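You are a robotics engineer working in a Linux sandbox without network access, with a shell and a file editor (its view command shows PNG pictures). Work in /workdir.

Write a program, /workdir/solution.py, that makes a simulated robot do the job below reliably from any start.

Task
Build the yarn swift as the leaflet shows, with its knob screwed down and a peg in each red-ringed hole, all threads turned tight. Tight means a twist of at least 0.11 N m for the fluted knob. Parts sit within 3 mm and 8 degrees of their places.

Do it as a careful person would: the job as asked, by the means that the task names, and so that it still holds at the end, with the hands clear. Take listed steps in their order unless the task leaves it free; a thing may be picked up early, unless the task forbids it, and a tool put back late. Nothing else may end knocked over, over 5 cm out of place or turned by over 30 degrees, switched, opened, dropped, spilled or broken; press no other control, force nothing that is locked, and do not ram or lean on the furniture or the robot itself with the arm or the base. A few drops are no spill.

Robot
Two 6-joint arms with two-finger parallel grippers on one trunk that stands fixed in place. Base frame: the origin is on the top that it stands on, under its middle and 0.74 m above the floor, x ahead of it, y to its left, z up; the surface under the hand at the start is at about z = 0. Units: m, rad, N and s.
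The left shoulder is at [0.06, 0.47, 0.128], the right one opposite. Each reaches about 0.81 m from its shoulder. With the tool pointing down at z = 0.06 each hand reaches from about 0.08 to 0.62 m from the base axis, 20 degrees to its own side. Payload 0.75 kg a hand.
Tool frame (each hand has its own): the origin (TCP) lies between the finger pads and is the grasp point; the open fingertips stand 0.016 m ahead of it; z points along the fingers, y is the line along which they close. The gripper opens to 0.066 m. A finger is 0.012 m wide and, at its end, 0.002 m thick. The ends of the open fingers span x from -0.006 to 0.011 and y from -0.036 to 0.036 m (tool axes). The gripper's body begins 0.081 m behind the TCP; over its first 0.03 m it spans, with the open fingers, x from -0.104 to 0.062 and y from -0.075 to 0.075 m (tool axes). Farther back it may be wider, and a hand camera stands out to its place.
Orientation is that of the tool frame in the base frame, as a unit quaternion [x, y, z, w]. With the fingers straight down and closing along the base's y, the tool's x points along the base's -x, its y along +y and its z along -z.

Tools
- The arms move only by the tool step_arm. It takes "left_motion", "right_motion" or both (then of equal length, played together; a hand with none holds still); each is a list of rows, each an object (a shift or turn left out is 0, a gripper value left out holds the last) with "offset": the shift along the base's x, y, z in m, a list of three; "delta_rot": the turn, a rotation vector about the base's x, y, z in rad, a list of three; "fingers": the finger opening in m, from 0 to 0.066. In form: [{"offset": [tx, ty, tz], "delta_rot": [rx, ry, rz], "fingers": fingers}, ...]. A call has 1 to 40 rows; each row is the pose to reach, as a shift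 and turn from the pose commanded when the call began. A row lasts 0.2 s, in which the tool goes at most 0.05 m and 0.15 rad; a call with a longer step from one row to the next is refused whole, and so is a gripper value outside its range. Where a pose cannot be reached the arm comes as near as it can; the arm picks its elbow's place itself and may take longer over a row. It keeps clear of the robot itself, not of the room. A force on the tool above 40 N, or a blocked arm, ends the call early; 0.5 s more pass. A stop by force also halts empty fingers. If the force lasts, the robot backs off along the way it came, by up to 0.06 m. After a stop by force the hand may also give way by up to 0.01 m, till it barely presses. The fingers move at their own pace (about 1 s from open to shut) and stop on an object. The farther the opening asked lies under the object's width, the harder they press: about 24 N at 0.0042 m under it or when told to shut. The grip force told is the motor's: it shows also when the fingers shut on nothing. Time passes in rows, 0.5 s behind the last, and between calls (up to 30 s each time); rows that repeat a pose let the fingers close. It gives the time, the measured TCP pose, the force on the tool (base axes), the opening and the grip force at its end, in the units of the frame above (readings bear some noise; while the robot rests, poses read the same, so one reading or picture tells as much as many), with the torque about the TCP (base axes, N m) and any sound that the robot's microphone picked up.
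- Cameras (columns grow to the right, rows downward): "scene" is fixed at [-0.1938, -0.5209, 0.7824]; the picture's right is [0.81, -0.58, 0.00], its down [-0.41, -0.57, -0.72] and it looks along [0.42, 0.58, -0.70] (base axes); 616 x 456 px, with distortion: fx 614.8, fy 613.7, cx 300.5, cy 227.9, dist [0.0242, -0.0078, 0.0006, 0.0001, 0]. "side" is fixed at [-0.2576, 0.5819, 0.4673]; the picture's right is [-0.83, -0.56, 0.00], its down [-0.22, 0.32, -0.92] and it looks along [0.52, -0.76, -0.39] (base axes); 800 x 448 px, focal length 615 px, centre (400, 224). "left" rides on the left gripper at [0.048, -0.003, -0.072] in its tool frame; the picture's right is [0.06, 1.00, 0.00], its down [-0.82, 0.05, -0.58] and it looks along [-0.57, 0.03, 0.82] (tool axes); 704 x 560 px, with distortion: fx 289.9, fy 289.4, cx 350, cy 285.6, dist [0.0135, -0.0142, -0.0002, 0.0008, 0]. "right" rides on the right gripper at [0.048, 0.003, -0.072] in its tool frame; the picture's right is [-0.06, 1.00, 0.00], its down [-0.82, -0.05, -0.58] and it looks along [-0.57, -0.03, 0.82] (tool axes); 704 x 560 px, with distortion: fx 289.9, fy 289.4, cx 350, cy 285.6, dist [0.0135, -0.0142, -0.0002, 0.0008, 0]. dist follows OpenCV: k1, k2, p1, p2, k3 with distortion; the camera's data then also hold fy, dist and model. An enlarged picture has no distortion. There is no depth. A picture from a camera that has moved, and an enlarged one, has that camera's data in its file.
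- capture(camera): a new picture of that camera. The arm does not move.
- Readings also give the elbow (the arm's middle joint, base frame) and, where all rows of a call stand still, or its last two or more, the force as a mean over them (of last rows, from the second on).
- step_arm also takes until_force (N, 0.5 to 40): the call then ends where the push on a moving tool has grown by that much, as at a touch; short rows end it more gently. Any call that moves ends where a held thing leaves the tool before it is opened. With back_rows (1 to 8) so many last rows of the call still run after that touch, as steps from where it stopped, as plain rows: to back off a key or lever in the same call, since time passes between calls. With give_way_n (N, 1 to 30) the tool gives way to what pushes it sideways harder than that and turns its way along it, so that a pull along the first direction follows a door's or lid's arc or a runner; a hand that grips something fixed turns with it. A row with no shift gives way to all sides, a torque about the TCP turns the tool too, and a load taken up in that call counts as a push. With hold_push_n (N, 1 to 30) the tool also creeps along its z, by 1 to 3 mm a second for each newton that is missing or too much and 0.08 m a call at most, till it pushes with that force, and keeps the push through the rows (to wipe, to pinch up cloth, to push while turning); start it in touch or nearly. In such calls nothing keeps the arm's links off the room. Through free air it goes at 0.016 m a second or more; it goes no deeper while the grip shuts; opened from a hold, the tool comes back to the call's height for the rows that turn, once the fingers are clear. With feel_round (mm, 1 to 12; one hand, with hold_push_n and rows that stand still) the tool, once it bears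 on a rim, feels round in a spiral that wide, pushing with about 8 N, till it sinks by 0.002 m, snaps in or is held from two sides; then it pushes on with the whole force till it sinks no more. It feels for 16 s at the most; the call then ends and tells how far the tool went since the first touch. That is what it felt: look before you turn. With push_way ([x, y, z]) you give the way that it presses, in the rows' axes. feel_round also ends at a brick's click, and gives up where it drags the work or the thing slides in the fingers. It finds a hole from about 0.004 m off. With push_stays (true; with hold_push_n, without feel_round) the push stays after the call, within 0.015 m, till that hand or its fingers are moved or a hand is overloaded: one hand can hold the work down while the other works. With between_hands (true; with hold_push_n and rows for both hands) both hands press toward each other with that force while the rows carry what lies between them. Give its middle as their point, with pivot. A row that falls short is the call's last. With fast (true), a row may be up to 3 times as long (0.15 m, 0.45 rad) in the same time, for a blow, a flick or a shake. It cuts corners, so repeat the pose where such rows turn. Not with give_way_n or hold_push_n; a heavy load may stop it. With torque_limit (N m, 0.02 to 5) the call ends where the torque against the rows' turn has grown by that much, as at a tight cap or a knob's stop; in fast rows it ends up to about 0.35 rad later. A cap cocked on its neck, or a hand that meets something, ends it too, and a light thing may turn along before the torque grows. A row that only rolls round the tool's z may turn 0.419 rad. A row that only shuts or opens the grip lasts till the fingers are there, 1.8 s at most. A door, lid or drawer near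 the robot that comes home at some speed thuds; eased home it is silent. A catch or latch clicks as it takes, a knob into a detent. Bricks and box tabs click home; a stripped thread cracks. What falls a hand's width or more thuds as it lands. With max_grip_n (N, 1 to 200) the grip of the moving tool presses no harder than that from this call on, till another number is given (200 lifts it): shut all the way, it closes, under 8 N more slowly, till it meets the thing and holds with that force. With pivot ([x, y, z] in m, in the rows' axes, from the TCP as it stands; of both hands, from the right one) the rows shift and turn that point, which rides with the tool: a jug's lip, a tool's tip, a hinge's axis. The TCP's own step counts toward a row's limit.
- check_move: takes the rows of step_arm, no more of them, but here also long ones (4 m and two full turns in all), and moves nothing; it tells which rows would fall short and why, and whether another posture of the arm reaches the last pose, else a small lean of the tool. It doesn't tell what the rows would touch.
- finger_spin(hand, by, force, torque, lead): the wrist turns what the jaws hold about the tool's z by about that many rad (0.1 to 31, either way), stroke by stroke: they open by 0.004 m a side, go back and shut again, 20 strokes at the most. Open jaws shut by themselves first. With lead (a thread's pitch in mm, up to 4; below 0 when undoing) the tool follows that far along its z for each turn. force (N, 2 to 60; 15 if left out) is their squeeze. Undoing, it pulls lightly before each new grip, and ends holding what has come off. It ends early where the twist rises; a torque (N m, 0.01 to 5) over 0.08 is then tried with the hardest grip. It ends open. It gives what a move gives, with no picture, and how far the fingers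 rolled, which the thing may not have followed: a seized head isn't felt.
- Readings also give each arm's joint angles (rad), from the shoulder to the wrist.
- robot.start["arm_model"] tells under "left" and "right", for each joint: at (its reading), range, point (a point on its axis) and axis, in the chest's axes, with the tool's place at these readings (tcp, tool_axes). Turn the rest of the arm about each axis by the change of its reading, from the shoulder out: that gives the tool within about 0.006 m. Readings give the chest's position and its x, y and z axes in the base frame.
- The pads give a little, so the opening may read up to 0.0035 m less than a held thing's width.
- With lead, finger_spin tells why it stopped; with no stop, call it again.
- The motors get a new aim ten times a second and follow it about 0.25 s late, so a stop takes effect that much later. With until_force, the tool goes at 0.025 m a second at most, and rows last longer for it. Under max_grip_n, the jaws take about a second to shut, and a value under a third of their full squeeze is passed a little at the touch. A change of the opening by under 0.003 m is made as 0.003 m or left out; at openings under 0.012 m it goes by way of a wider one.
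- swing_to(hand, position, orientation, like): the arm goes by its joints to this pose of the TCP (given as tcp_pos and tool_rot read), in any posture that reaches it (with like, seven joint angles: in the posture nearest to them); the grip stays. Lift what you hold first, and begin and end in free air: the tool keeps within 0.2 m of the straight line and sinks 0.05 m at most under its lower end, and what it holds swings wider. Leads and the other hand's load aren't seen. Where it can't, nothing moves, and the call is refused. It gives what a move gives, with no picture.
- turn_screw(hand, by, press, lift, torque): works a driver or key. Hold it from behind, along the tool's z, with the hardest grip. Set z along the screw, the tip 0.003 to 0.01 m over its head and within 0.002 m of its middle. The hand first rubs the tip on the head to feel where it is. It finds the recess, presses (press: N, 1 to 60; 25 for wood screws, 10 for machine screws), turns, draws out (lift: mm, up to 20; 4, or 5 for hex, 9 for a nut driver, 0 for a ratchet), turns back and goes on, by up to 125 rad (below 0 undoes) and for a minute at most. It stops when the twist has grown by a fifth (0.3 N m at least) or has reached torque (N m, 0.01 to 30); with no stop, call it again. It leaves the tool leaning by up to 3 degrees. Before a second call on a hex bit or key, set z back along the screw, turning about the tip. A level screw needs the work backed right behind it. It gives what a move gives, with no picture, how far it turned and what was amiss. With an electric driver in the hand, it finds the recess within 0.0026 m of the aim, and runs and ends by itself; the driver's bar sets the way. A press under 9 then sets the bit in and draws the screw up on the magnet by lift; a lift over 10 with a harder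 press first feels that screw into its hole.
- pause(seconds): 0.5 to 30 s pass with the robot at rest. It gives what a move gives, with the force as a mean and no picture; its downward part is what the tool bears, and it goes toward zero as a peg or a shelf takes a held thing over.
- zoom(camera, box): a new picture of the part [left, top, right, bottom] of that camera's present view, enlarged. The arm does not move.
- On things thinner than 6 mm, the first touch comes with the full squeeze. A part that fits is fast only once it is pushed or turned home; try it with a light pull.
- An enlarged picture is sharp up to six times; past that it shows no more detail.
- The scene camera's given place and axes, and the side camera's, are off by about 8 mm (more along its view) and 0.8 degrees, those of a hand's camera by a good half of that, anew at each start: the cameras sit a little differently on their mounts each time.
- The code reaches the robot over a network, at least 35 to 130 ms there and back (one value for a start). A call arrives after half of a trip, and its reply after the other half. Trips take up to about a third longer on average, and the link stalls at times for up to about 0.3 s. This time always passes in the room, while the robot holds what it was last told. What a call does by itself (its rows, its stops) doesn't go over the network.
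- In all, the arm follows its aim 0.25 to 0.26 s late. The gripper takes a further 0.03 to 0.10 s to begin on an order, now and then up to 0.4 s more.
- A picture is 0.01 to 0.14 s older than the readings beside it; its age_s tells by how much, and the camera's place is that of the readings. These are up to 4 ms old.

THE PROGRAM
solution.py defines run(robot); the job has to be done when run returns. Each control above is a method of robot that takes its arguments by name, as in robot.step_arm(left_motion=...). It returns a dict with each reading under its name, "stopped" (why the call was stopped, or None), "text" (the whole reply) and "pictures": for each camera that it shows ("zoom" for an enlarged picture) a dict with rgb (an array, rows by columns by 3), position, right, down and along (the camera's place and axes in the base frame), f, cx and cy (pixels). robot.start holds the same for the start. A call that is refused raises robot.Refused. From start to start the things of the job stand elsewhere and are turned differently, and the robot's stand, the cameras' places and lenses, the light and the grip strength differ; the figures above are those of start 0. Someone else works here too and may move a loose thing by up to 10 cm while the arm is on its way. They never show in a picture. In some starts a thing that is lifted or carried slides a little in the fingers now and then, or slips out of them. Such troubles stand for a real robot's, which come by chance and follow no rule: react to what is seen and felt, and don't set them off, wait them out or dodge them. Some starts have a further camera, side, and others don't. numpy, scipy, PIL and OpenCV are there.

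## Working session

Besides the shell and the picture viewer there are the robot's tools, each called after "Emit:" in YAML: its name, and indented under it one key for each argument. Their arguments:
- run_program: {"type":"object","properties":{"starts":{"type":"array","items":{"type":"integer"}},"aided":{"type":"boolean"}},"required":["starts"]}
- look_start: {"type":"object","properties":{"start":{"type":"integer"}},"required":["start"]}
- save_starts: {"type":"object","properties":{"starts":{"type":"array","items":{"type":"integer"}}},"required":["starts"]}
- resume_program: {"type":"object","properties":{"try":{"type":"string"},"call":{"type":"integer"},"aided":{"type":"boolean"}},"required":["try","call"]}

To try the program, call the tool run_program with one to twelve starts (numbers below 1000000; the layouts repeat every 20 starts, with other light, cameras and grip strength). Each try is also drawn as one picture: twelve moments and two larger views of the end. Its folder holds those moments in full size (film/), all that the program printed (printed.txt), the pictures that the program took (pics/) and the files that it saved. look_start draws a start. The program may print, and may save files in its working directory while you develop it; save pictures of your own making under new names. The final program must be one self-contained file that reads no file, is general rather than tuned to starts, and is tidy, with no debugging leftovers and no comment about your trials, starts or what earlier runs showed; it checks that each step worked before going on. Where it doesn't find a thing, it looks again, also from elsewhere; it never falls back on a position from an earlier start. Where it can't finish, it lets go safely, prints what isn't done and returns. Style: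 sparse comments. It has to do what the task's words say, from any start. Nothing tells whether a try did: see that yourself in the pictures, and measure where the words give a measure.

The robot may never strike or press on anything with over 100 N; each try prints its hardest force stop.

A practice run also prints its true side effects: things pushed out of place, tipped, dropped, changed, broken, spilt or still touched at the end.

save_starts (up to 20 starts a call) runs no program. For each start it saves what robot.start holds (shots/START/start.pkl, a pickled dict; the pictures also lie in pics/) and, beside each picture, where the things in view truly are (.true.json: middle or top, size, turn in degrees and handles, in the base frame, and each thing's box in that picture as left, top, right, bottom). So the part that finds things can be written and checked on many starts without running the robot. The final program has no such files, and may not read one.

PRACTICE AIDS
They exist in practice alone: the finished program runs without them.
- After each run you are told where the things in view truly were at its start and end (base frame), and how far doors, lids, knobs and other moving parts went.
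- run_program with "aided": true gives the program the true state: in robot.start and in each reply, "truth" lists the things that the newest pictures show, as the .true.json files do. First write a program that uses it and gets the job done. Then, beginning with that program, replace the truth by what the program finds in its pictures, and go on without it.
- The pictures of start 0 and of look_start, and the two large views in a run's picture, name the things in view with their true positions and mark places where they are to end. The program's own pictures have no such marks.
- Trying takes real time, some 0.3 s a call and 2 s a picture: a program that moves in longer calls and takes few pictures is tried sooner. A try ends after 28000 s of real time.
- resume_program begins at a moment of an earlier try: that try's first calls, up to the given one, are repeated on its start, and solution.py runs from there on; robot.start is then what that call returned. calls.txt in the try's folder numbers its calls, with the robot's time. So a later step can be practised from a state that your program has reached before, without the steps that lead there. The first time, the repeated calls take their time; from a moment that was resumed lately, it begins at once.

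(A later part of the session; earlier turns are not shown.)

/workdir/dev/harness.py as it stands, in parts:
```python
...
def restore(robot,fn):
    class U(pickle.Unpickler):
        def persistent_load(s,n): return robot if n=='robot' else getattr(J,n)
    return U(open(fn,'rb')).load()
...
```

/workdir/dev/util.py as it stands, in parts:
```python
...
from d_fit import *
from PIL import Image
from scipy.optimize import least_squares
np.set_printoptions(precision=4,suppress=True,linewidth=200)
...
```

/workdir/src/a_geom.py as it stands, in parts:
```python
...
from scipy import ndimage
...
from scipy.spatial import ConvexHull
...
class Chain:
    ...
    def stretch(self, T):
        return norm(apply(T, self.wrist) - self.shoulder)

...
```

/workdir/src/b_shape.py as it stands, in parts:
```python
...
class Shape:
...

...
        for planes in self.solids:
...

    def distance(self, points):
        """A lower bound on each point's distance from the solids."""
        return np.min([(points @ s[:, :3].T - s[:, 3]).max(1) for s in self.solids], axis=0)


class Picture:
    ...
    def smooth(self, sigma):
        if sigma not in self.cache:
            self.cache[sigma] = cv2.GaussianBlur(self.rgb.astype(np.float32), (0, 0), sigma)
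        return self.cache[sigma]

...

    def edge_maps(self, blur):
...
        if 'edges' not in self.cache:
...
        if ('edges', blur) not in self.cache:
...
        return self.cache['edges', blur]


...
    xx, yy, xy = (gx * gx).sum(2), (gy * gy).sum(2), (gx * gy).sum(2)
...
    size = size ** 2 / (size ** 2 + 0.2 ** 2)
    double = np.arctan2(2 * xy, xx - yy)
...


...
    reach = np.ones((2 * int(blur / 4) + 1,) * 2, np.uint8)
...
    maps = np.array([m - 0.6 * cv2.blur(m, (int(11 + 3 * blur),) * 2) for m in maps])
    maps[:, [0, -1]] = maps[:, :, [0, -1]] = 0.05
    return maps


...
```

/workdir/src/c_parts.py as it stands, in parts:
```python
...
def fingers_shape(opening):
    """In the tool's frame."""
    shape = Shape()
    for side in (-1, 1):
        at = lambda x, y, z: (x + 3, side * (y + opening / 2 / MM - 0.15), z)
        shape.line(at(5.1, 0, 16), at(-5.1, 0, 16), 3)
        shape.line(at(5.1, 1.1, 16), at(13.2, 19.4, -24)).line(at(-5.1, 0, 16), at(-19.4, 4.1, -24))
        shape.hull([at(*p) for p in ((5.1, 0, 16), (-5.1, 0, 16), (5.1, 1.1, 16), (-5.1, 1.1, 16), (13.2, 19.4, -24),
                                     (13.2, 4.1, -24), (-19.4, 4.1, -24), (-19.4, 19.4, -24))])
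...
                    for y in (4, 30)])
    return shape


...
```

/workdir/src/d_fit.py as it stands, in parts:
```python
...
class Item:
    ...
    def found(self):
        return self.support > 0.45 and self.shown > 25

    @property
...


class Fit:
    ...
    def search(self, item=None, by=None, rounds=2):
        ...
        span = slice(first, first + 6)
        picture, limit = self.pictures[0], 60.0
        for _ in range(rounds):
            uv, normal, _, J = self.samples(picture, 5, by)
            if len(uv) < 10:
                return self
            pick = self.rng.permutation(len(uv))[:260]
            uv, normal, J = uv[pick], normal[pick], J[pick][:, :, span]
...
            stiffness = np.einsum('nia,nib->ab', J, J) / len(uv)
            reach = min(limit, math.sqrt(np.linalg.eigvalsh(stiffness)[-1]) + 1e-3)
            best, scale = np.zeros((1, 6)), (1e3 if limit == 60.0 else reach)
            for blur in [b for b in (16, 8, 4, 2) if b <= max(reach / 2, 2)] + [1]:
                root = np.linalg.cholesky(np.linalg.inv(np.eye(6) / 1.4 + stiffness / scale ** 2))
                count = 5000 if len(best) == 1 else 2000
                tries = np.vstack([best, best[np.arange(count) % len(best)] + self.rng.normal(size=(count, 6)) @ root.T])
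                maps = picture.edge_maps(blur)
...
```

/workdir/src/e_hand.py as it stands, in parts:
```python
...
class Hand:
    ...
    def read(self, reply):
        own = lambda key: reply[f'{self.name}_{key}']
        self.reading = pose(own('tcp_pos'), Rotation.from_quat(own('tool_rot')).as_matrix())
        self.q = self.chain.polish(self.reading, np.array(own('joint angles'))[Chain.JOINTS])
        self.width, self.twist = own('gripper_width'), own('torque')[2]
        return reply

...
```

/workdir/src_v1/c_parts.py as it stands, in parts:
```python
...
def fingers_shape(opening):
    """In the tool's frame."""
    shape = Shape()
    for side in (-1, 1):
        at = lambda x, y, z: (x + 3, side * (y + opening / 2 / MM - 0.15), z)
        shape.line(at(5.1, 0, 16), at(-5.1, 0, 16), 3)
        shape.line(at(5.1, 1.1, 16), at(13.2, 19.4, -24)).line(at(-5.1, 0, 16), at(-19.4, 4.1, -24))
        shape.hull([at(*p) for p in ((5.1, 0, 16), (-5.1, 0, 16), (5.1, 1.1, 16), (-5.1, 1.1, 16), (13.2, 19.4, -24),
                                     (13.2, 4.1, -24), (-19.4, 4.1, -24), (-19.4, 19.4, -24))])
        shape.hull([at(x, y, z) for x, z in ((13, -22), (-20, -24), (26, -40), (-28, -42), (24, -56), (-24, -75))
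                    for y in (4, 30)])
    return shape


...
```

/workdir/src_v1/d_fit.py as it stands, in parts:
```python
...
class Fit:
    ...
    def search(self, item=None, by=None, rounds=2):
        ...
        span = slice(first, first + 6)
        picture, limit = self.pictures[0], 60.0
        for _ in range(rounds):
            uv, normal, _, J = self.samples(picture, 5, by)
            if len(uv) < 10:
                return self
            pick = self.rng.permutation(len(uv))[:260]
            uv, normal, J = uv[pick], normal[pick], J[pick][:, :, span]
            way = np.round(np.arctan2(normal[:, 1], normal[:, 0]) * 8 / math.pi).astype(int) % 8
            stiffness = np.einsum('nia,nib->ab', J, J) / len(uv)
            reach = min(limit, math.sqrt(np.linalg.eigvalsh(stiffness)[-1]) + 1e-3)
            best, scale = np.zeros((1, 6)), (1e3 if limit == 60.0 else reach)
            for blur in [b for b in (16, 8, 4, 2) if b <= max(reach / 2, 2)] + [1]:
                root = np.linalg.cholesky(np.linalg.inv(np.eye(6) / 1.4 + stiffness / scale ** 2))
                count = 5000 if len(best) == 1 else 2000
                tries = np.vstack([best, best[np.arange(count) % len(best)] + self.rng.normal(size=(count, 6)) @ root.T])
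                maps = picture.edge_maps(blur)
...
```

View /tmp/m.png

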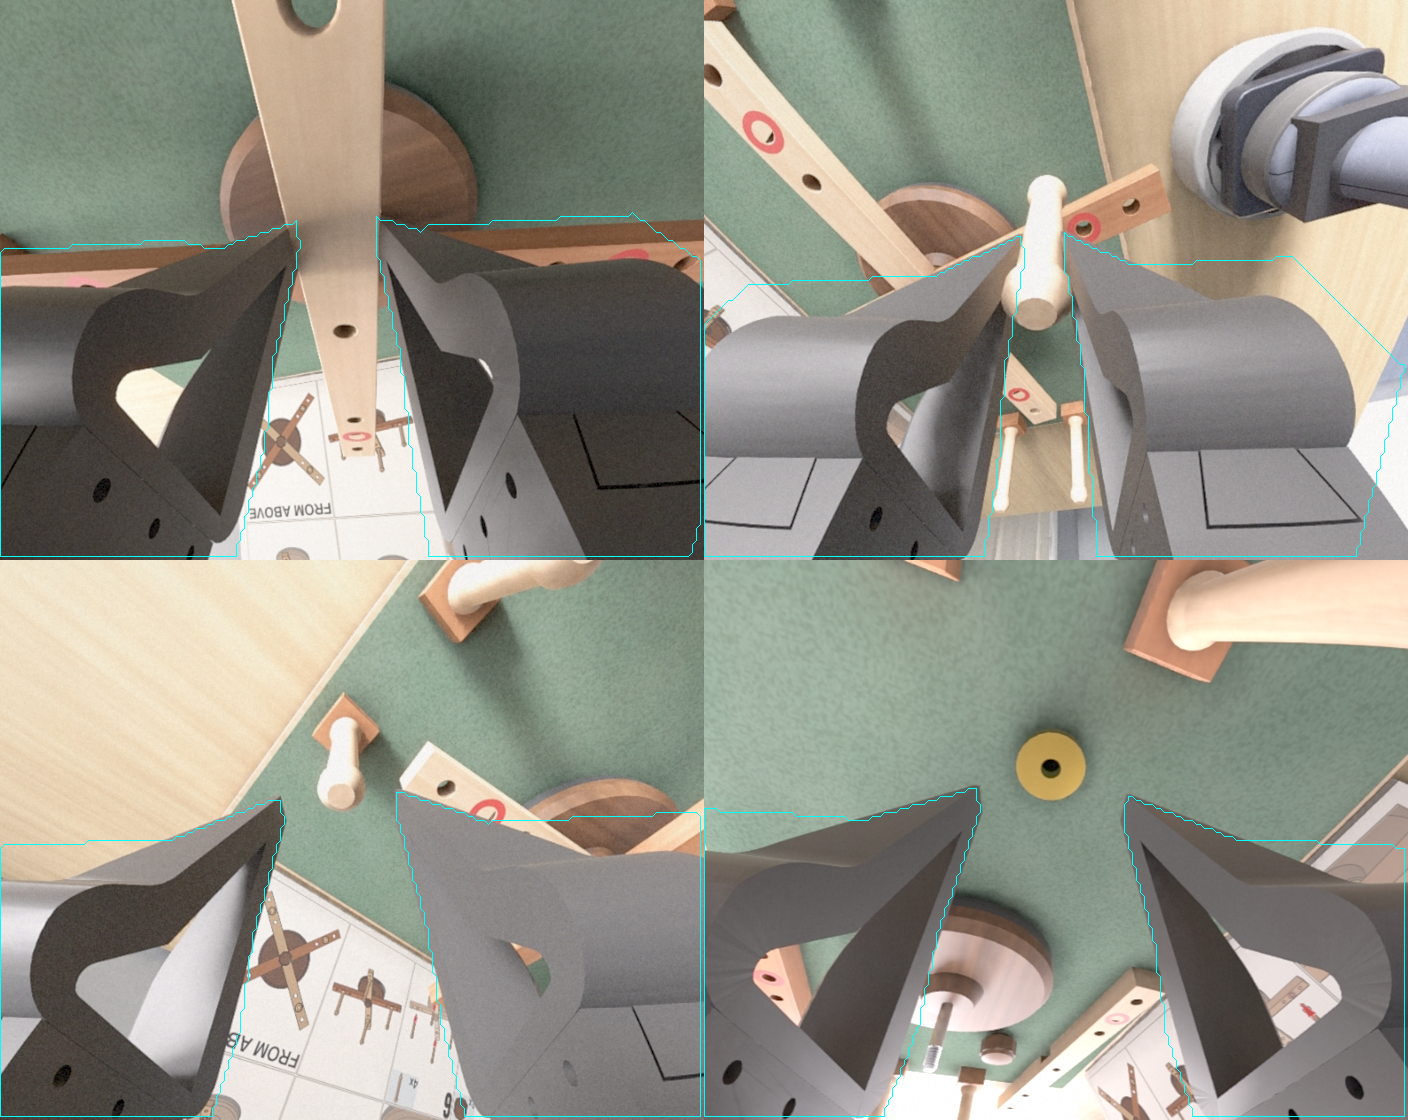

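```bash
cd /workdir && python - <<'E'
s=open('src/c_parts.py').read()
s=s.replace("((13, -22), (-20, -24), (26, -40), (-28, -42), (24, -56), (-24, -75))","((9, -24), (-20, -24), (20, -40), (-28, -42), (24, -56), (-24, -75))")
open('src/c_parts.py','w').write(s)

s=open('src/b_shape.py').read()
a=s.index("    def edge_maps(self, blur):")
s=s[:a]+'''    def edge_maps(self, blur):
        """At half size."""
        if 'edges' not in self.cache:
            self.cache['edges'] = edge_channels(cv2.resize(self.smooth(0.8), None, fx=0.5, fy=0.5, interpolation=cv2.INTER_AREA))
        if ('edges', blur) not in self.cache:
            self.cache['edges', blur] = soften(self.cache['edges'], blur)
        return self.cache['edges', blur]


def edge_channels(image):
    """For eight directions: how strong an edge of that direction is at each pixel."""
    grey = image.mean(2, keepdims=True)
    image = grey + 2.0 * (image - grey)
    gx, gy = (cv2.Sobel(image, -1, *d, scale=0.25) for d in ((1, 0), (0, 1)))
    xx, yy, xy = (gx * gx).sum(2), (gy * gy).sum(2), (gx * gy).sum(2)
    size = np.sqrt(xx + yy) / (cv2.blur(grey, (7, 7)) + 30)
    size = size ** 2 / (size ** 2 + 0.2 ** 2)
    double = np.arctan2(2 * xy, xx - yy)
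    return [size * np.maximum(np.cos(double - k * math.pi / 4), 0) ** 3 for k in range(8)]


def soften(channels, blur):
    reach = np.ones((2 * int(blur / 4) + 1,) * 2, np.uint8)
    maps = [cv2.GaussianBlur(cv2.dilate(m.astype(np.float32), reach), (0, 0), 0.3 + blur / 4) for m in channels]
    maps = np.array([m - 0.6 * cv2.blur(m, (int(11 + 3 * blur),) * 2) for m in maps])
    maps[:, [0, -1]] = maps[:, :, [0, -1]] = 0.05
    return maps


def direction_of(du, dv):
    return np.round(np.arctan2(dv, du) * 8 / math.pi).astype(int) % 8
'''
s=s.replace('''    def distance(self, points):''','''    def top(self, T, points):
        """Standing at T, how high it reaches over each of these places; 0 beside it."""
        highest = np.zeros(len(points))
        for planes in self.solids:
            normals = planes[:, :3] @ T[:3, :3].T
            rate = np.where(np.abs(normals[:, 2]) < 1e-9, 1e-9, normals[:, 2])
            z = (planes[:, 3] + normals @ T[:3, 3] - points[:, :2] @ normals[:, :2].T) / rate
            high, low = np.where(rate > 0, z, np.inf).min(1), np.where(rate < 0, z, -np.inf).max(1)
            highest = np.maximum(highest, np.where(high > low, high, 0))
        return highest

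    def distance(self, points):''')
open('src/b_shape.py','w').write(s)
s=open('src/d_fit.py').read()
s=s.replace("way = np.round(np.arctan2(normal[:, 1], normal[:, 0]) * 8 / math.pi).astype(int) % 8","way = direction_of(*normal.T)")
s=s.replace('''        return self.support > 0.45 and self.shown > 25
''','''        return self.support > 0.45 and self.shown > 25

    @property
    def missing(self):
        return self.support < 0.3 and self.shown > 40
''')
open('src/d_fit.py','w').write(s)
s=open('src/a_geom.py').read()
s=s.replace("from scipy.optimize import least_squares","from scipy.optimize import linprog")
open('src/a_geom.py','w').write(s)
s=open('dev/util.py').read()
s=s.replace("from PIL import Image","from PIL import Image\nfrom scipy.optimize import least_squares")
open('dev/util.py','w').write(s)
E
cat > dev/t10.py <<'E'
from harness import *
B=restore(None,sorted(glob.glob('/workdir/runs/025_start24/c*.ck'),key=os.path.getmtime)[2]); b=B.bench; h=b.hands[1]
print(h.q, h.q[2]-h.chain.straight, h.chain.stretch(h.pose), sum(h.chain.lengths), h.offsets*1e3)
E
cd dev; python t10.py
```

```text
[ 1.2  0.9  0.6 -0.1  1.5  0.9] 0.39197036835182497 0.594890095079071 0.605867748950605 [  6.9   5.1 -16.2 -21.3  32.3  70.7   2.2  -1.4   0.5   1.6   4.4   3.1]
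```

Emit:
save_starts:
  starts: [40,41,42,43,44,45,46,47,48,49,50,51,52,53,54,55,56,57,58,59]

```text
shots/40: start.pkl, pics/000_scene.true.json, pics/000_right.true.json, pics/000_left.true.json, pics/000_side.true.json
shots/41: start.pkl, pics/000_scene.true.json, pics/000_right.true.json, pics/000_left.true.json, pics/000_side.true.json
shots/42: start.pkl, pics/000_scene.true.json, pics/000_right.true.json, pics/000_left.true.json, pics/000_side.true.json
shots/43: start.pkl, pics/000_scene.true.json, pics/000_right.true.json, pics/000_left.true.json, pics/000_side.true.json
shots/44: start.pkl, pics/000_scene.true.json, pics/000_right.true.json, pics/000_left.true.json, pics/000_side.true.json
shots/45: start.pkl, pics/000_scene.true.json, pics/000_right.true.json, pics/000_left.true.json, pics/000_side.true.json
shots/46: start.pkl, pics/000_scene.true.json, pics/000_right.true.json, pics/000_left.true.json, pics/000_side.true.json
shots/47: start.pkl, pics/000_scene.true.json, pics/000_right.true.json, pics/000_left.true.json, pics/000_side.true.json
shots/48: start.pkl, pics/000_scene.true.json, pics/000_right.true.json, pics/000_left.true.json, pics/000_side.true.json
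shots/49: start.pkl, pics/000_scene.true.json, pics/000_right.true.json, pics/000_left.true.json, pics/000_side.true.json
shots/50: start.pkl, pics/000_scene.true.json, pics/000_right.true.json, pics/000_left.true.json, pics/000_side.true.json
shots/51: start.pkl, pics/000_scene.true.json, pics/000_right.true.json, pics/000_left.true.json, pics/000_side.true.json
shots/52: start.pkl, pics/000_scene.true.json, pics/000_right.true.json, pics/000_left.true.json, pics/000_side.true.json
shots/53: start.pkl, pics/000_scene.true.json, pics/000_right.true.json, pics/000_left.true.json, pics/000_side.true.json
shots/54: start.pkl, pics/000_scene.true.json, pics/000_right.true.json, pics/000_left.true.json, pics/000_side.true.json
shots/55: start.pkl, pics/000_scene.true.json, pics/000_right.true.json, pics/000_left.true.json, pics/000_side.true.json
shots/56: start.pkl, pics/000_scene.true.json, pics/000_right.true.json, pics/000_left.true.json, pics/000_side.true.json
shots/57: start.pkl, pics/000_scene.true.json, pics/000_right.true.json, pics/000_left.true.json, pics/000_side.true.json
shots/58: start.pkl, pics/000_scene.true.json, pics/000_right.true.json, pics/000_left.true.json, pics/000_side.true.json
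shots/59: start.pkl, pics/000_scene.true.json, pics/000_right.true.json, pics/000_left.true.json, pics/000_side.true.json
```

```bash
cd /workdir && wc -l src/*.py dev/*.py && cat src/a_geom.py src/b_shape.py src/c_parts.py
```

```text
   156 src/a_geom.py
   194 src/b_shape.py
    78 src/c_parts.py
   156 src/d_fit.py
   174 src/e_hand.py
   127 src/f_bench.py
   214 src/g_plan.py
   172 src/h_work.py
    11 src/i_find.py
   251 src/j_job.py
    69 dev/ba.py
   103 dev/exp.py
    76 dev/fingerfit.py
    94 dev/harness.py
    27 dev/id1.py
    22 dev/id2.py
    22 dev/id3.py
    20 dev/id4.py
    13 dev/logrobot.py
    44 dev/plans.py
    23 dev/plot.py
    16 dev/rect.py
    26 dev/replay.py
    86 dev/shapefit.py
    13 dev/t1.py
     3 dev/t10.py
     6 dev/t2.py
    16 dev/t3.py
    13 dev/t4.py
    11 dev/t5.py
     6 dev/t6.py
     6 dev/t7.py
    14 dev/t8.py
    16 dev/t9.py
    11 dev/t_finger.py
    57 dev/util.py
  2346 total
import math
from collections import namedtuple
from contextlib import contextmanager
from itertools import permutations, product

import cv2
import numpy as np
from scipy import ndimage
from scipy.optimize import linprog
from scipy.spatial import ConvexHull
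from scipy.spatial.transform import Rotation

MM = 1e-3
DEG = math.pi / 180
EX, EY, EZ = np.eye(3)


# ---------------------------------------------------------------- geometry

def norm(v):
    return float(np.linalg.norm(v))


def unit(v):
    v = np.asarray(v, float)
    return v / max(norm(v), 1e-12)


def wrap(angle, period=2 * math.pi):
    return (angle + period / 2) % period - period / 2


def heading(angle):
    return np.array([math.cos(angle), math.sin(angle), 0.0])


def rot(w):
    return cv2.Rodrigues(np.array(w, float))[0]


def rotvec(R):
    w = 0.5 * np.array([R[2, 1] - R[1, 2], R[0, 2] - R[2, 0], R[1, 0] - R[0, 1]])
    s, c = norm(w), 0.5 * (R[0, 0] + R[1, 1] + R[2, 2] - 1)
    if c < -0.9:
        return Rotation.from_matrix(R).as_rotvec()
    return w * (math.atan2(s, c) / s if s > 1e-12 else 1.0)


def rot_between(a, b):
    axis = np.cross(a, b)
    return rot(unit(axis) * math.atan2(norm(axis), np.dot(a, b)))


def pose(p=(0, 0, 0), R=None):
    T = np.eye(4)
    T[:3, 3] = p
    if R is not None:
        T[:3, :3] = R
    return T


def flat_pose(p, yaw=0.0):
    return pose(p, rot(EZ * yaw))


def inv(T):
    return np.linalg.inv(T)


def apply(T, P):
    return np.asarray(P, float) @ T[:3, :3].T + T[:3, 3]


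def moved(T, d):
    """T shifted by d[:3] and turned by d[3:] about its own origin, in the outer axes."""
    return pose(T[:3, 3] + d[:3], rot(d[3:]) @ T[:3, :3])


def shifted(T, d):
    return pose(T[:3, 3] + d, T[:3, :3])


def gap(A, B):
    """The d with moved(B, d) == A."""
    return np.r_[A[:3, 3] - B[:3, 3], rotvec(A[:3, :3] @ B[:3, :3].T)]


def yaw_of(T):
    return math.atan2(T[1, 0], T[0, 0])


def tilt_of(T):
    return math.acos(np.clip(T[2, 2], -1, 1))


def turn_about(axis, a, b):
    """The angle that turns a toward b about the axis."""
    return math.atan2(np.linalg.det([axis, a, b]), a @ b - (a @ axis) * (b @ axis))


class Chain:
    """Kinematics of one arm: shoulder yaw and pitch, elbow, and a wrist whose three axes meet."""
    JOINTS = [0, 1, 3, 4, 5, 6]

    def __init__(self, model, chest):
        pick = lambda key: np.array(model[key], float)[self.JOINTS]
        self.q0, self.limits = pick('at'), pick('range')
        self.points = pick('point') + chest
        self.axes = np.array([unit(a) for a in pick('axis')])
        u, _, vt = np.linalg.svd(np.array(model['tool_axes'], float).T)
        self.tool = pose(np.array(model['tcp']) + chest, u @ vt)
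        self.sense = np.sign(self.axes[5] @ self.tool[:3, 2])
        self.shoulder, elbow, wrist = self.points[[1, 2, 4]]
        self.wrist = apply(inv(self.tool), wrist)
        self.lengths = norm(elbow - self.shoulder), norm(wrist - elbow)
        self.straight = self.q0[2] - turn_about(self.axes[2], elbow - self.shoulder, wrist - elbow)

    def frames(self, q):
        R, p = np.eye(3), np.zeros(3)
        points, axes = np.empty((6, 3)), np.empty((6, 3))
        for i in range(6):
            points[i], axes[i] = R @ self.points[i] + p, R @ self.axes[i]
            R = R @ rot(self.axes[i] * (q[i] - self.q0[i]))
            p = points[i] - R @ self.points[i]
        return pose(p, R) @ self.tool, points, axes

    def forward(self, q):
        return self.frames(q)[0]

    def jacobian(self, q):
        T, points, axes = self.frames(q)
        return T, np.vstack([np.cross(axes, T[:3, 3] - points).T, axes.T])

    def stretch(self, T):
        return norm(apply(T, self.wrist) - self.shoulder)

    def inverse(self, goal):
        """Joint angles for this pose with the elbow up, or None."""
        a, b = self.lengths
        reach = apply(goal, self.wrist) - self.shoulder
        cosine = (reach @ reach - a * a - b * b) / (2 * a * b)
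        if abs(cosine) > 0.999:
            return None
        q = self.q0.copy()
        q[2] = self.straight + math.acos(cosine)
        q[0] += turn_about(self.axes[0], self.points[4] - self.shoulder, reach)
        _, points, axes = self.frames(q)
        q[1] += turn_about(axes[1], points[4] - self.shoulder, reach)
        for joint, column in ((3, 2), (4, 2), (5, 0)):
            T, _, axes = self.frames(q)
            q[joint] = wrap(q[joint] + turn_about(axes[joint], T[:3, column], goal[:3, column]))
        return self.polish(goal, q)

    def polish(self, goal, q):
        T, J = self.jacobian(q)
        return q + np.linalg.solve(J.T @ J + 1e-6 * np.eye(6), J.T @ gap(goal, T))
from a_geom import *


# ---------------------------------------------------------------- shapes

class Shape:
    """Convex solids, which hide things, and the edges that show in a picture. Built in mm."""

    def __init__(self):
        self.solids, self.lines, self.circles, self.walls = [], [], [], []

    def box(self, low, high, edges=True):
        low, high = np.array(low) * MM, np.array(high) * MM
        self.solids.append(np.vstack([np.c_[np.eye(3), high], np.c_[-np.eye(3), -low]]))
        if edges:
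            self.outline([(x, y, high[2] / MM) for x, y in self.corners(low / MM, high / MM)])
            self.outline([(x, y, low[2] / MM) for x, y in self.corners(low / MM, high / MM)])
            for x, y in self.corners(low / MM, high / MM):
                self.line((x, y, low[2] / MM), (x, y, high[2] / MM))
        return self

    def hull(self, points):
        planes = ConvexHull(np.array(points) * MM).equations * [1, 1, 1, -1]
        self.solids.append(np.unique(planes.round(7), axis=0))
        return self

    @staticmethod
    def corners(low, high):
        return [(low[0], low[1]), (high[0], low[1]), (high[0], high[1]), (low[0], high[1])]

    def line(self, a, b, density=1.0):
        self.lines.append((np.array(a) * MM, np.array(b) * MM, density))
        return self

    def outline(self, points, density=1.0):
        for a, b in zip(points, points[1:] + points[:1]):
            self.line(a, b, density)
        return self

    def circle(self, centre, radius, density=1.0):
        self.circles.append((np.array(centre) * MM, radius * MM, density))
        return self

    def lathe(self, profile, density=1.0):
        """A turned body about z; the profile lists (radius, height) upward."""
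        angle = np.arange(14) * 2 * math.pi / 14
        for (r0, z0), (r1, z1) in zip(profile, profile[1:]):
            if z1 > z0:
                nr, nz = unit([z1 - z0, r0 - r1])
                self.walls.append((r0 * MM, z0 * MM, r1 * MM, z1 * MM, nr, nz, density))
                reach = (nr * r0 * math.cos(math.pi / 14) + nz * z0) * MM
                sides = np.c_[nr * np.cos(angle), nr * np.sin(angle), [nz] * 14, [reach] * 14]
                self.solids.append(np.vstack([sides, [0, 0, 1, z1 * MM], [0, 0, -1, -z0 * MM]]))
        return self

    def edges(self, eye, spacing):
        """Points on the edges as seen from the eye, their tangents and the numbers of their curves."""
        lines = list(self.lines)
        for r0, z0, r1, z1, nr, nz, density in self.walls:
            c = (nr * r0 + nz * (z0 - eye[2])) / (nr * math.hypot(eye[0], eye[1]) + 1e-9)
            for side in (-1, 1):
                out = heading(math.atan2(eye[1], eye[0]) + side * math.acos(np.clip(c, -1, 1)))
                lines.append((r0 * out + z0 * EZ, r1 * out + z1 * EZ, density * (abs(c) < 0.95)))
        points, tangents, curves = [], [], []
        for k, (a, b, density) in enumerate(lines):
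            n = int(norm(b - a) * density / spacing + 0.5)
            points.append(a + np.outer((np.arange(n) + 0.5) / max(n, 1), b - a))
            tangents.append(np.tile(unit(b - a), (n, 1)))
            curves.append(np.full(n, k))
        for k, (centre, radius, density) in enumerate(self.circles):
            n = max(8, int(2 * math.pi * radius * density / spacing))
            t = (np.arange(n) + 0.5) * 2 * math.pi / n
            points.append(centre + radius * np.c_[np.cos(t), np.sin(t), 0 * t])
            tangents.append(np.c_[-np.sin(t), np.cos(t), 0 * t])
            curves.append(np.full(n, len(lines) + k))
        return np.vstack(points), np.vstack(tangents), np.concatenate(curves)

    def hides(self, points, eye, margin=-0.15 * MM):
        hidden = np.zeros(len(points), bool)
        for planes in self.solids:
            room = planes[:, 3] + margin - points @ planes[:, :3].T
            rate = (eye - points) @ planes[:, :3].T
            t = room / np.where(np.abs(rate) < 1e-12, 1e-12, rate)
            enter = np.where(rate <= -1e-12, t, 0).max(1)
            leave = np.where(rate > -1e-12, t, 1).min(1)
            hidden |= np.maximum(enter, 0) < np.minimum(leave, 1)
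        return hidden

    def top(self, T, points):
        """Standing at T, how high it reaches over each of these places; 0 beside it."""
        highest = np.zeros(len(points))
        for planes in self.solids:
            normals = planes[:, :3] @ T[:3, :3].T
            rate = np.where(np.abs(normals[:, 2]) < 1e-9, 1e-9, normals[:, 2])
            z = (planes[:, 3] + normals @ T[:3, 3] - points[:, :2] @ normals[:, :2].T) / rate
            high, low = np.where(rate > 0, z, np.inf).min(1), np.where(rate < 0, z, -np.inf).max(1)
            highest = np.maximum(highest, np.where(high > low, high, 0))
        return highest

    def distance(self, points):
        """A lower bound on each point's distance from the solids."""
        return np.min([(points @ s[:, :3].T - s[:, 3]).max(1) for s in self.solids], axis=0)


class Picture:
    def __init__(self, data):
        self.rgb = np.ascontiguousarray(data['rgb'][:, :, :3])
        self.height, self.width = self.rgb.shape[:2]
        self.f = np.array([data['f'], data.get('fy', data['f'])])
        self.centre = np.array([data['cx'], data['cy']]) - 0.5
        self.dist = np.array(data['dist'], float) if data.get('dist') is not None else np.zeros(5)
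        u, _, vt = np.linalg.svd(np.array([data['right'], data['down'], data['along']], float).T)
        self.given = pose(data['position'], u @ vt)
        self.pose = self.given
        self.cache = {}

    def pixels(self, P):
        """Where points given in the camera's frame show; far outside for those out of view."""
        z = np.maximum(P[..., 2], 1e-4)
        x, y = P[..., 0] / z, P[..., 1] / z
        r2 = np.minimum(x * x + y * y, 3.0)
        k1, k2, p1, p2, k3 = self.dist
        k = 1 + r2 * (k1 + r2 * (k2 + r2 * k3))
        xc, yc = np.clip(x, -2, 2), np.clip(y, -2, 2)
        u = x * k + 2 * p1 * xc * yc + p2 * (r2 + 2 * xc * xc)
        v = y * k + p1 * (r2 + 2 * yc * yc) + 2 * p2 * xc * yc
        return np.stack([u, v], -1) * self.f + self.centre

    def project(self, P):
        return self.pixels(apply(inv(self.pose), P))

    def inside(self, uv, border=3):
        return ((uv[..., 0] > border) & (uv[..., 0] < self.width - 1 - border) &
                (uv[..., 1] > border) & (uv[..., 1] < self.height - 1 - border))

    def smooth(self, sigma):
        if sigma not in self.cache:
            self.cache[sigma] = cv2.GaussianBlur(self.rgb.astype(np.float32), (0, 0), sigma)
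        return self.cache[sigma]

    def sample(self, uv, sigma=0.8):
        uv = uv.astype(np.float32)
        return cv2.remap(self.smooth(sigma), uv[..., 0], uv[..., 1], cv2.INTER_LINEAR,
                         borderMode=cv2.BORDER_REPLICATE)

    def find_edges(self, uv, normal, step):
        """Along each normal: the offset of the likeliest edge in pixels, and its strength."""
        along = np.c_[-normal[:, 1], normal[:, 0]]
        s = np.arange(-9, 10) * step * 0.6
        grid = (uv[:, None, None] + s[None, :, None, None] * normal[:, None, None] +
                (np.array([-1.2, 0, 1.2]) * step)[None, None, :, None] * along[:, None, None])
        colour = self.sample(grid.reshape(len(uv), -1, 2), 0.7 * step).reshape(len(uv), -1, 3, 3).mean(2)
        level = colour.mean((1, 2))[:, None] + 30
        change = colour[:, 2:] - colour[:, :-2]
        grey = change.mean(2, keepdims=True)
        g = np.linalg.norm(grey + 2.0 * (change - grey), axis=2) / level
        a, b, c = g[:, :-2], g[:, 1:-1], g[:, 2:]
        offset = s[2:-2] + 0.3 * step * (a - c) / np.minimum(a - 2 * b + c, -1e-9) * ((b > a) & (b >= c))
        strength = np.where((b > a) & (b >= c), b / (b + 0.08), 0)
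        best = np.argmax(strength * np.exp(-0.5 * (offset / (2.5 * step)) ** 2), axis=1)
        rows = np.arange(len(uv))
        return offset[rows, best], strength[rows, best]

    def edge_maps(self, blur):
        """At half size."""
        if 'edges' not in self.cache:
            self.cache['edges'] = edge_channels(cv2.resize(self.smooth(0.8), None, fx=0.5, fy=0.5, interpolation=cv2.INTER_AREA))
        if ('edges', blur) not in self.cache:
            self.cache['edges', blur] = soften(self.cache['edges'], blur)
        return self.cache['edges', blur]


def edge_channels(image):
    """For eight directions: how strong an edge of that direction is at each pixel."""
    grey = image.mean(2, keepdims=True)
    image = grey + 2.0 * (image - grey)
    gx, gy = (cv2.Sobel(image, -1, *d, scale=0.25) for d in ((1, 0), (0, 1)))
    xx, yy, xy = (gx * gx).sum(2), (gy * gy).sum(2), (gx * gy).sum(2)
    size = np.sqrt(xx + yy) / (cv2.blur(grey, (7, 7)) + 30)
    size = size ** 2 / (size ** 2 + 0.2 ** 2)
    double = np.arctan2(2 * xy, xx - yy)
    return [size * np.maximum(np.cos(double - k * math.pi / 4), 0) ** 3 for k in range(8)]


def soften(channels, blur):
    reach = np.ones((2 * int(blur / 4) + 1,) * 2, np.uint8)
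    maps = [cv2.GaussianBlur(cv2.dilate(m.astype(np.float32), reach), (0, 0), 0.3 + blur / 4) for m in channels]
    maps = np.array([m - 0.6 * cv2.blur(m, (int(11 + 3 * blur),) * 2) for m in maps])
    maps[:, [0, -1]] = maps[:, :, [0, -1]] = 0.05
    return maps


def direction_of(du, dv):
    return np.round(np.arctan2(dv, du) * 8 / math.pi).astype(int) % 8
from b_shape import *

# ---------------------------------------------------------------- the kit (origins at the middle of the underside)

FELT_Z = 9 * MM
HUB_TOP, SPINDLE_TOP = 34 * MM, 70 * MM
WASHER_HEIGHT, BAR_HEIGHT, KNOB_HEIGHT, STUB, PEG_HEIGHT = 8 * MM, 16 * MM, 21 * MM, 14 * MM, 104 * MM
RING_AT = 125 * MM
HOLDERS = np.array([(x, y, 11) for y in (230, -230) for x in (-55, 35)]) * MM


def base_shape():
    shape = Shape().lathe([(70, 0), (70, 18), (64, 24), (22, 24), (17, 34)])
    shape.lathe([(4, 34), (4, 69), (3, 70)], 2)
    for r, z, density in ((70, 10, 0.5), (70, 18, 1), (64, 24, 1), (22, 24, 1), (17, 34, 1), (3, 70, 2)):
        shape.circle((0, 0, z), r, density)
    return shape


def washer_shape():
    shape = Shape().lathe([(15, 0), (15, 8)])
    return shape.circle((0, 0, 8), 15).circle((0, 0, 0), 15, 0.5).circle((0, 0, 8), 4.5, 2)


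def bar_shape(notch_up):
    notch, top = 13.6, 15.8
    plain, cut = (0.2, top) if notch_up else (top, 0.2)
    shape = Shape().box((-175, -13, 0.2), (-notch, 13, top), False).box((notch, -13, 0.2), (175, 13, top), False)
    shape.box((-20, -13, min(plain, 8)), (20, 13, max(plain, 8)), False)
    side = [(-175, plain), (175, plain), (175, cut), (notch, cut), (notch, 8), (-notch, 8), (-notch, cut), (-175, cut)]
    for (x0, z0), (x1, z1) in zip(side, side[1:] + side[:1]):
        for y in (-13, 13):
            shape.line((x0, y, z0), (x1, y, z1), 0.5 if abs(x1 - x0) > 50 else 1.5)
        shape.line((x0, -13, z0), (x0, 13, z0), 1.5)
    shape.circle((0, 0, 8 if notch_up else top), 4.6, 2)
    for end in (-1, 1):
        for x, z, r in ((95, top, 4.9), (155, top, 4.9), (125, 16.3, 10.4), (125, 16.3, 5.75)):
            shape.circle((end * x, 0, z), r, 1.5)
    return shape


def knob_shape():
    shape = Shape().lathe([(17, 0), (17, 14)], 0.5).lathe([(16.5, 14), (16.5, 16.6), (14.9, 19.2)], 0.5)
    return shape.circle((0, 0, 19.2), 14.9, 1.5).circle((0, 0, 16.6), 16.5).circle((0, 0, 0), 17, 0.3)


def peg_shape():
    shape = Shape().lathe([(4.3, 0), (4.3, 14)])
    shape.lathe([(9.5, 14), (9.5, 17.3), (7, 21.5), (7, 89), (9, 94), (9, 99), (5, 104)])
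    for z, r, density in ((104, 5, 1), (99, 9, 0.5), (94, 9, 0.5), (17.3, 9.5, 0.7), (14, 9.5, 0.7)):
        shape.circle((0, 0, z), r, density)
    return shape


def board_shape():
    shape = Shape().box((-165, -260, 0), (165, 260, 8), False)
    shape.outline([(x, y, 8.7) for x, y in Shape.corners((-161, -256), (161, 256))], 0.5)
    for x, y, _ in HOLDERS / MM:
        shape.box((x - 14.9, y - 14.9, 9), (x + 14.9, y + 14.9, 24.9))
    return shape


def fingers_shape(opening):
    """In the tool's frame."""
    shape = Shape()
    for side in (-1, 1):
        at = lambda x, y, z: (x + 3, side * (y + opening / 2 / MM - 0.15), z)
        shape.line(at(5.1, 0, 16), at(-5.1, 0, 16), 3)
        shape.line(at(5.1, 1.1, 16), at(13.2, 19.4, -24)).line(at(-5.1, 0, 16), at(-19.4, 4.1, -24))
        shape.hull([at(*p) for p in ((5.1, 0, 16), (-5.1, 0, 16), (5.1, 1.1, 16), (-5.1, 1.1, 16), (13.2, 19.4, -24),
                                     (13.2, 4.1, -24), (-19.4, 4.1, -24), (-19.4, 19.4, -24))])
        shape.hull([at(x, y, z) for x, z in ((9, -24), (-20, -24), (20, -40), (-28, -42), (24, -56), (-24, -75))
                    for y in (4, 30)])
    return shape


BASE, WASHER, KNOB, PEG, BOARD = base_shape(), washer_shape(), knob_shape(), peg_shape(), board_shape()
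BROWN, PALE = bar_shape(True), bar_shape(False)
```

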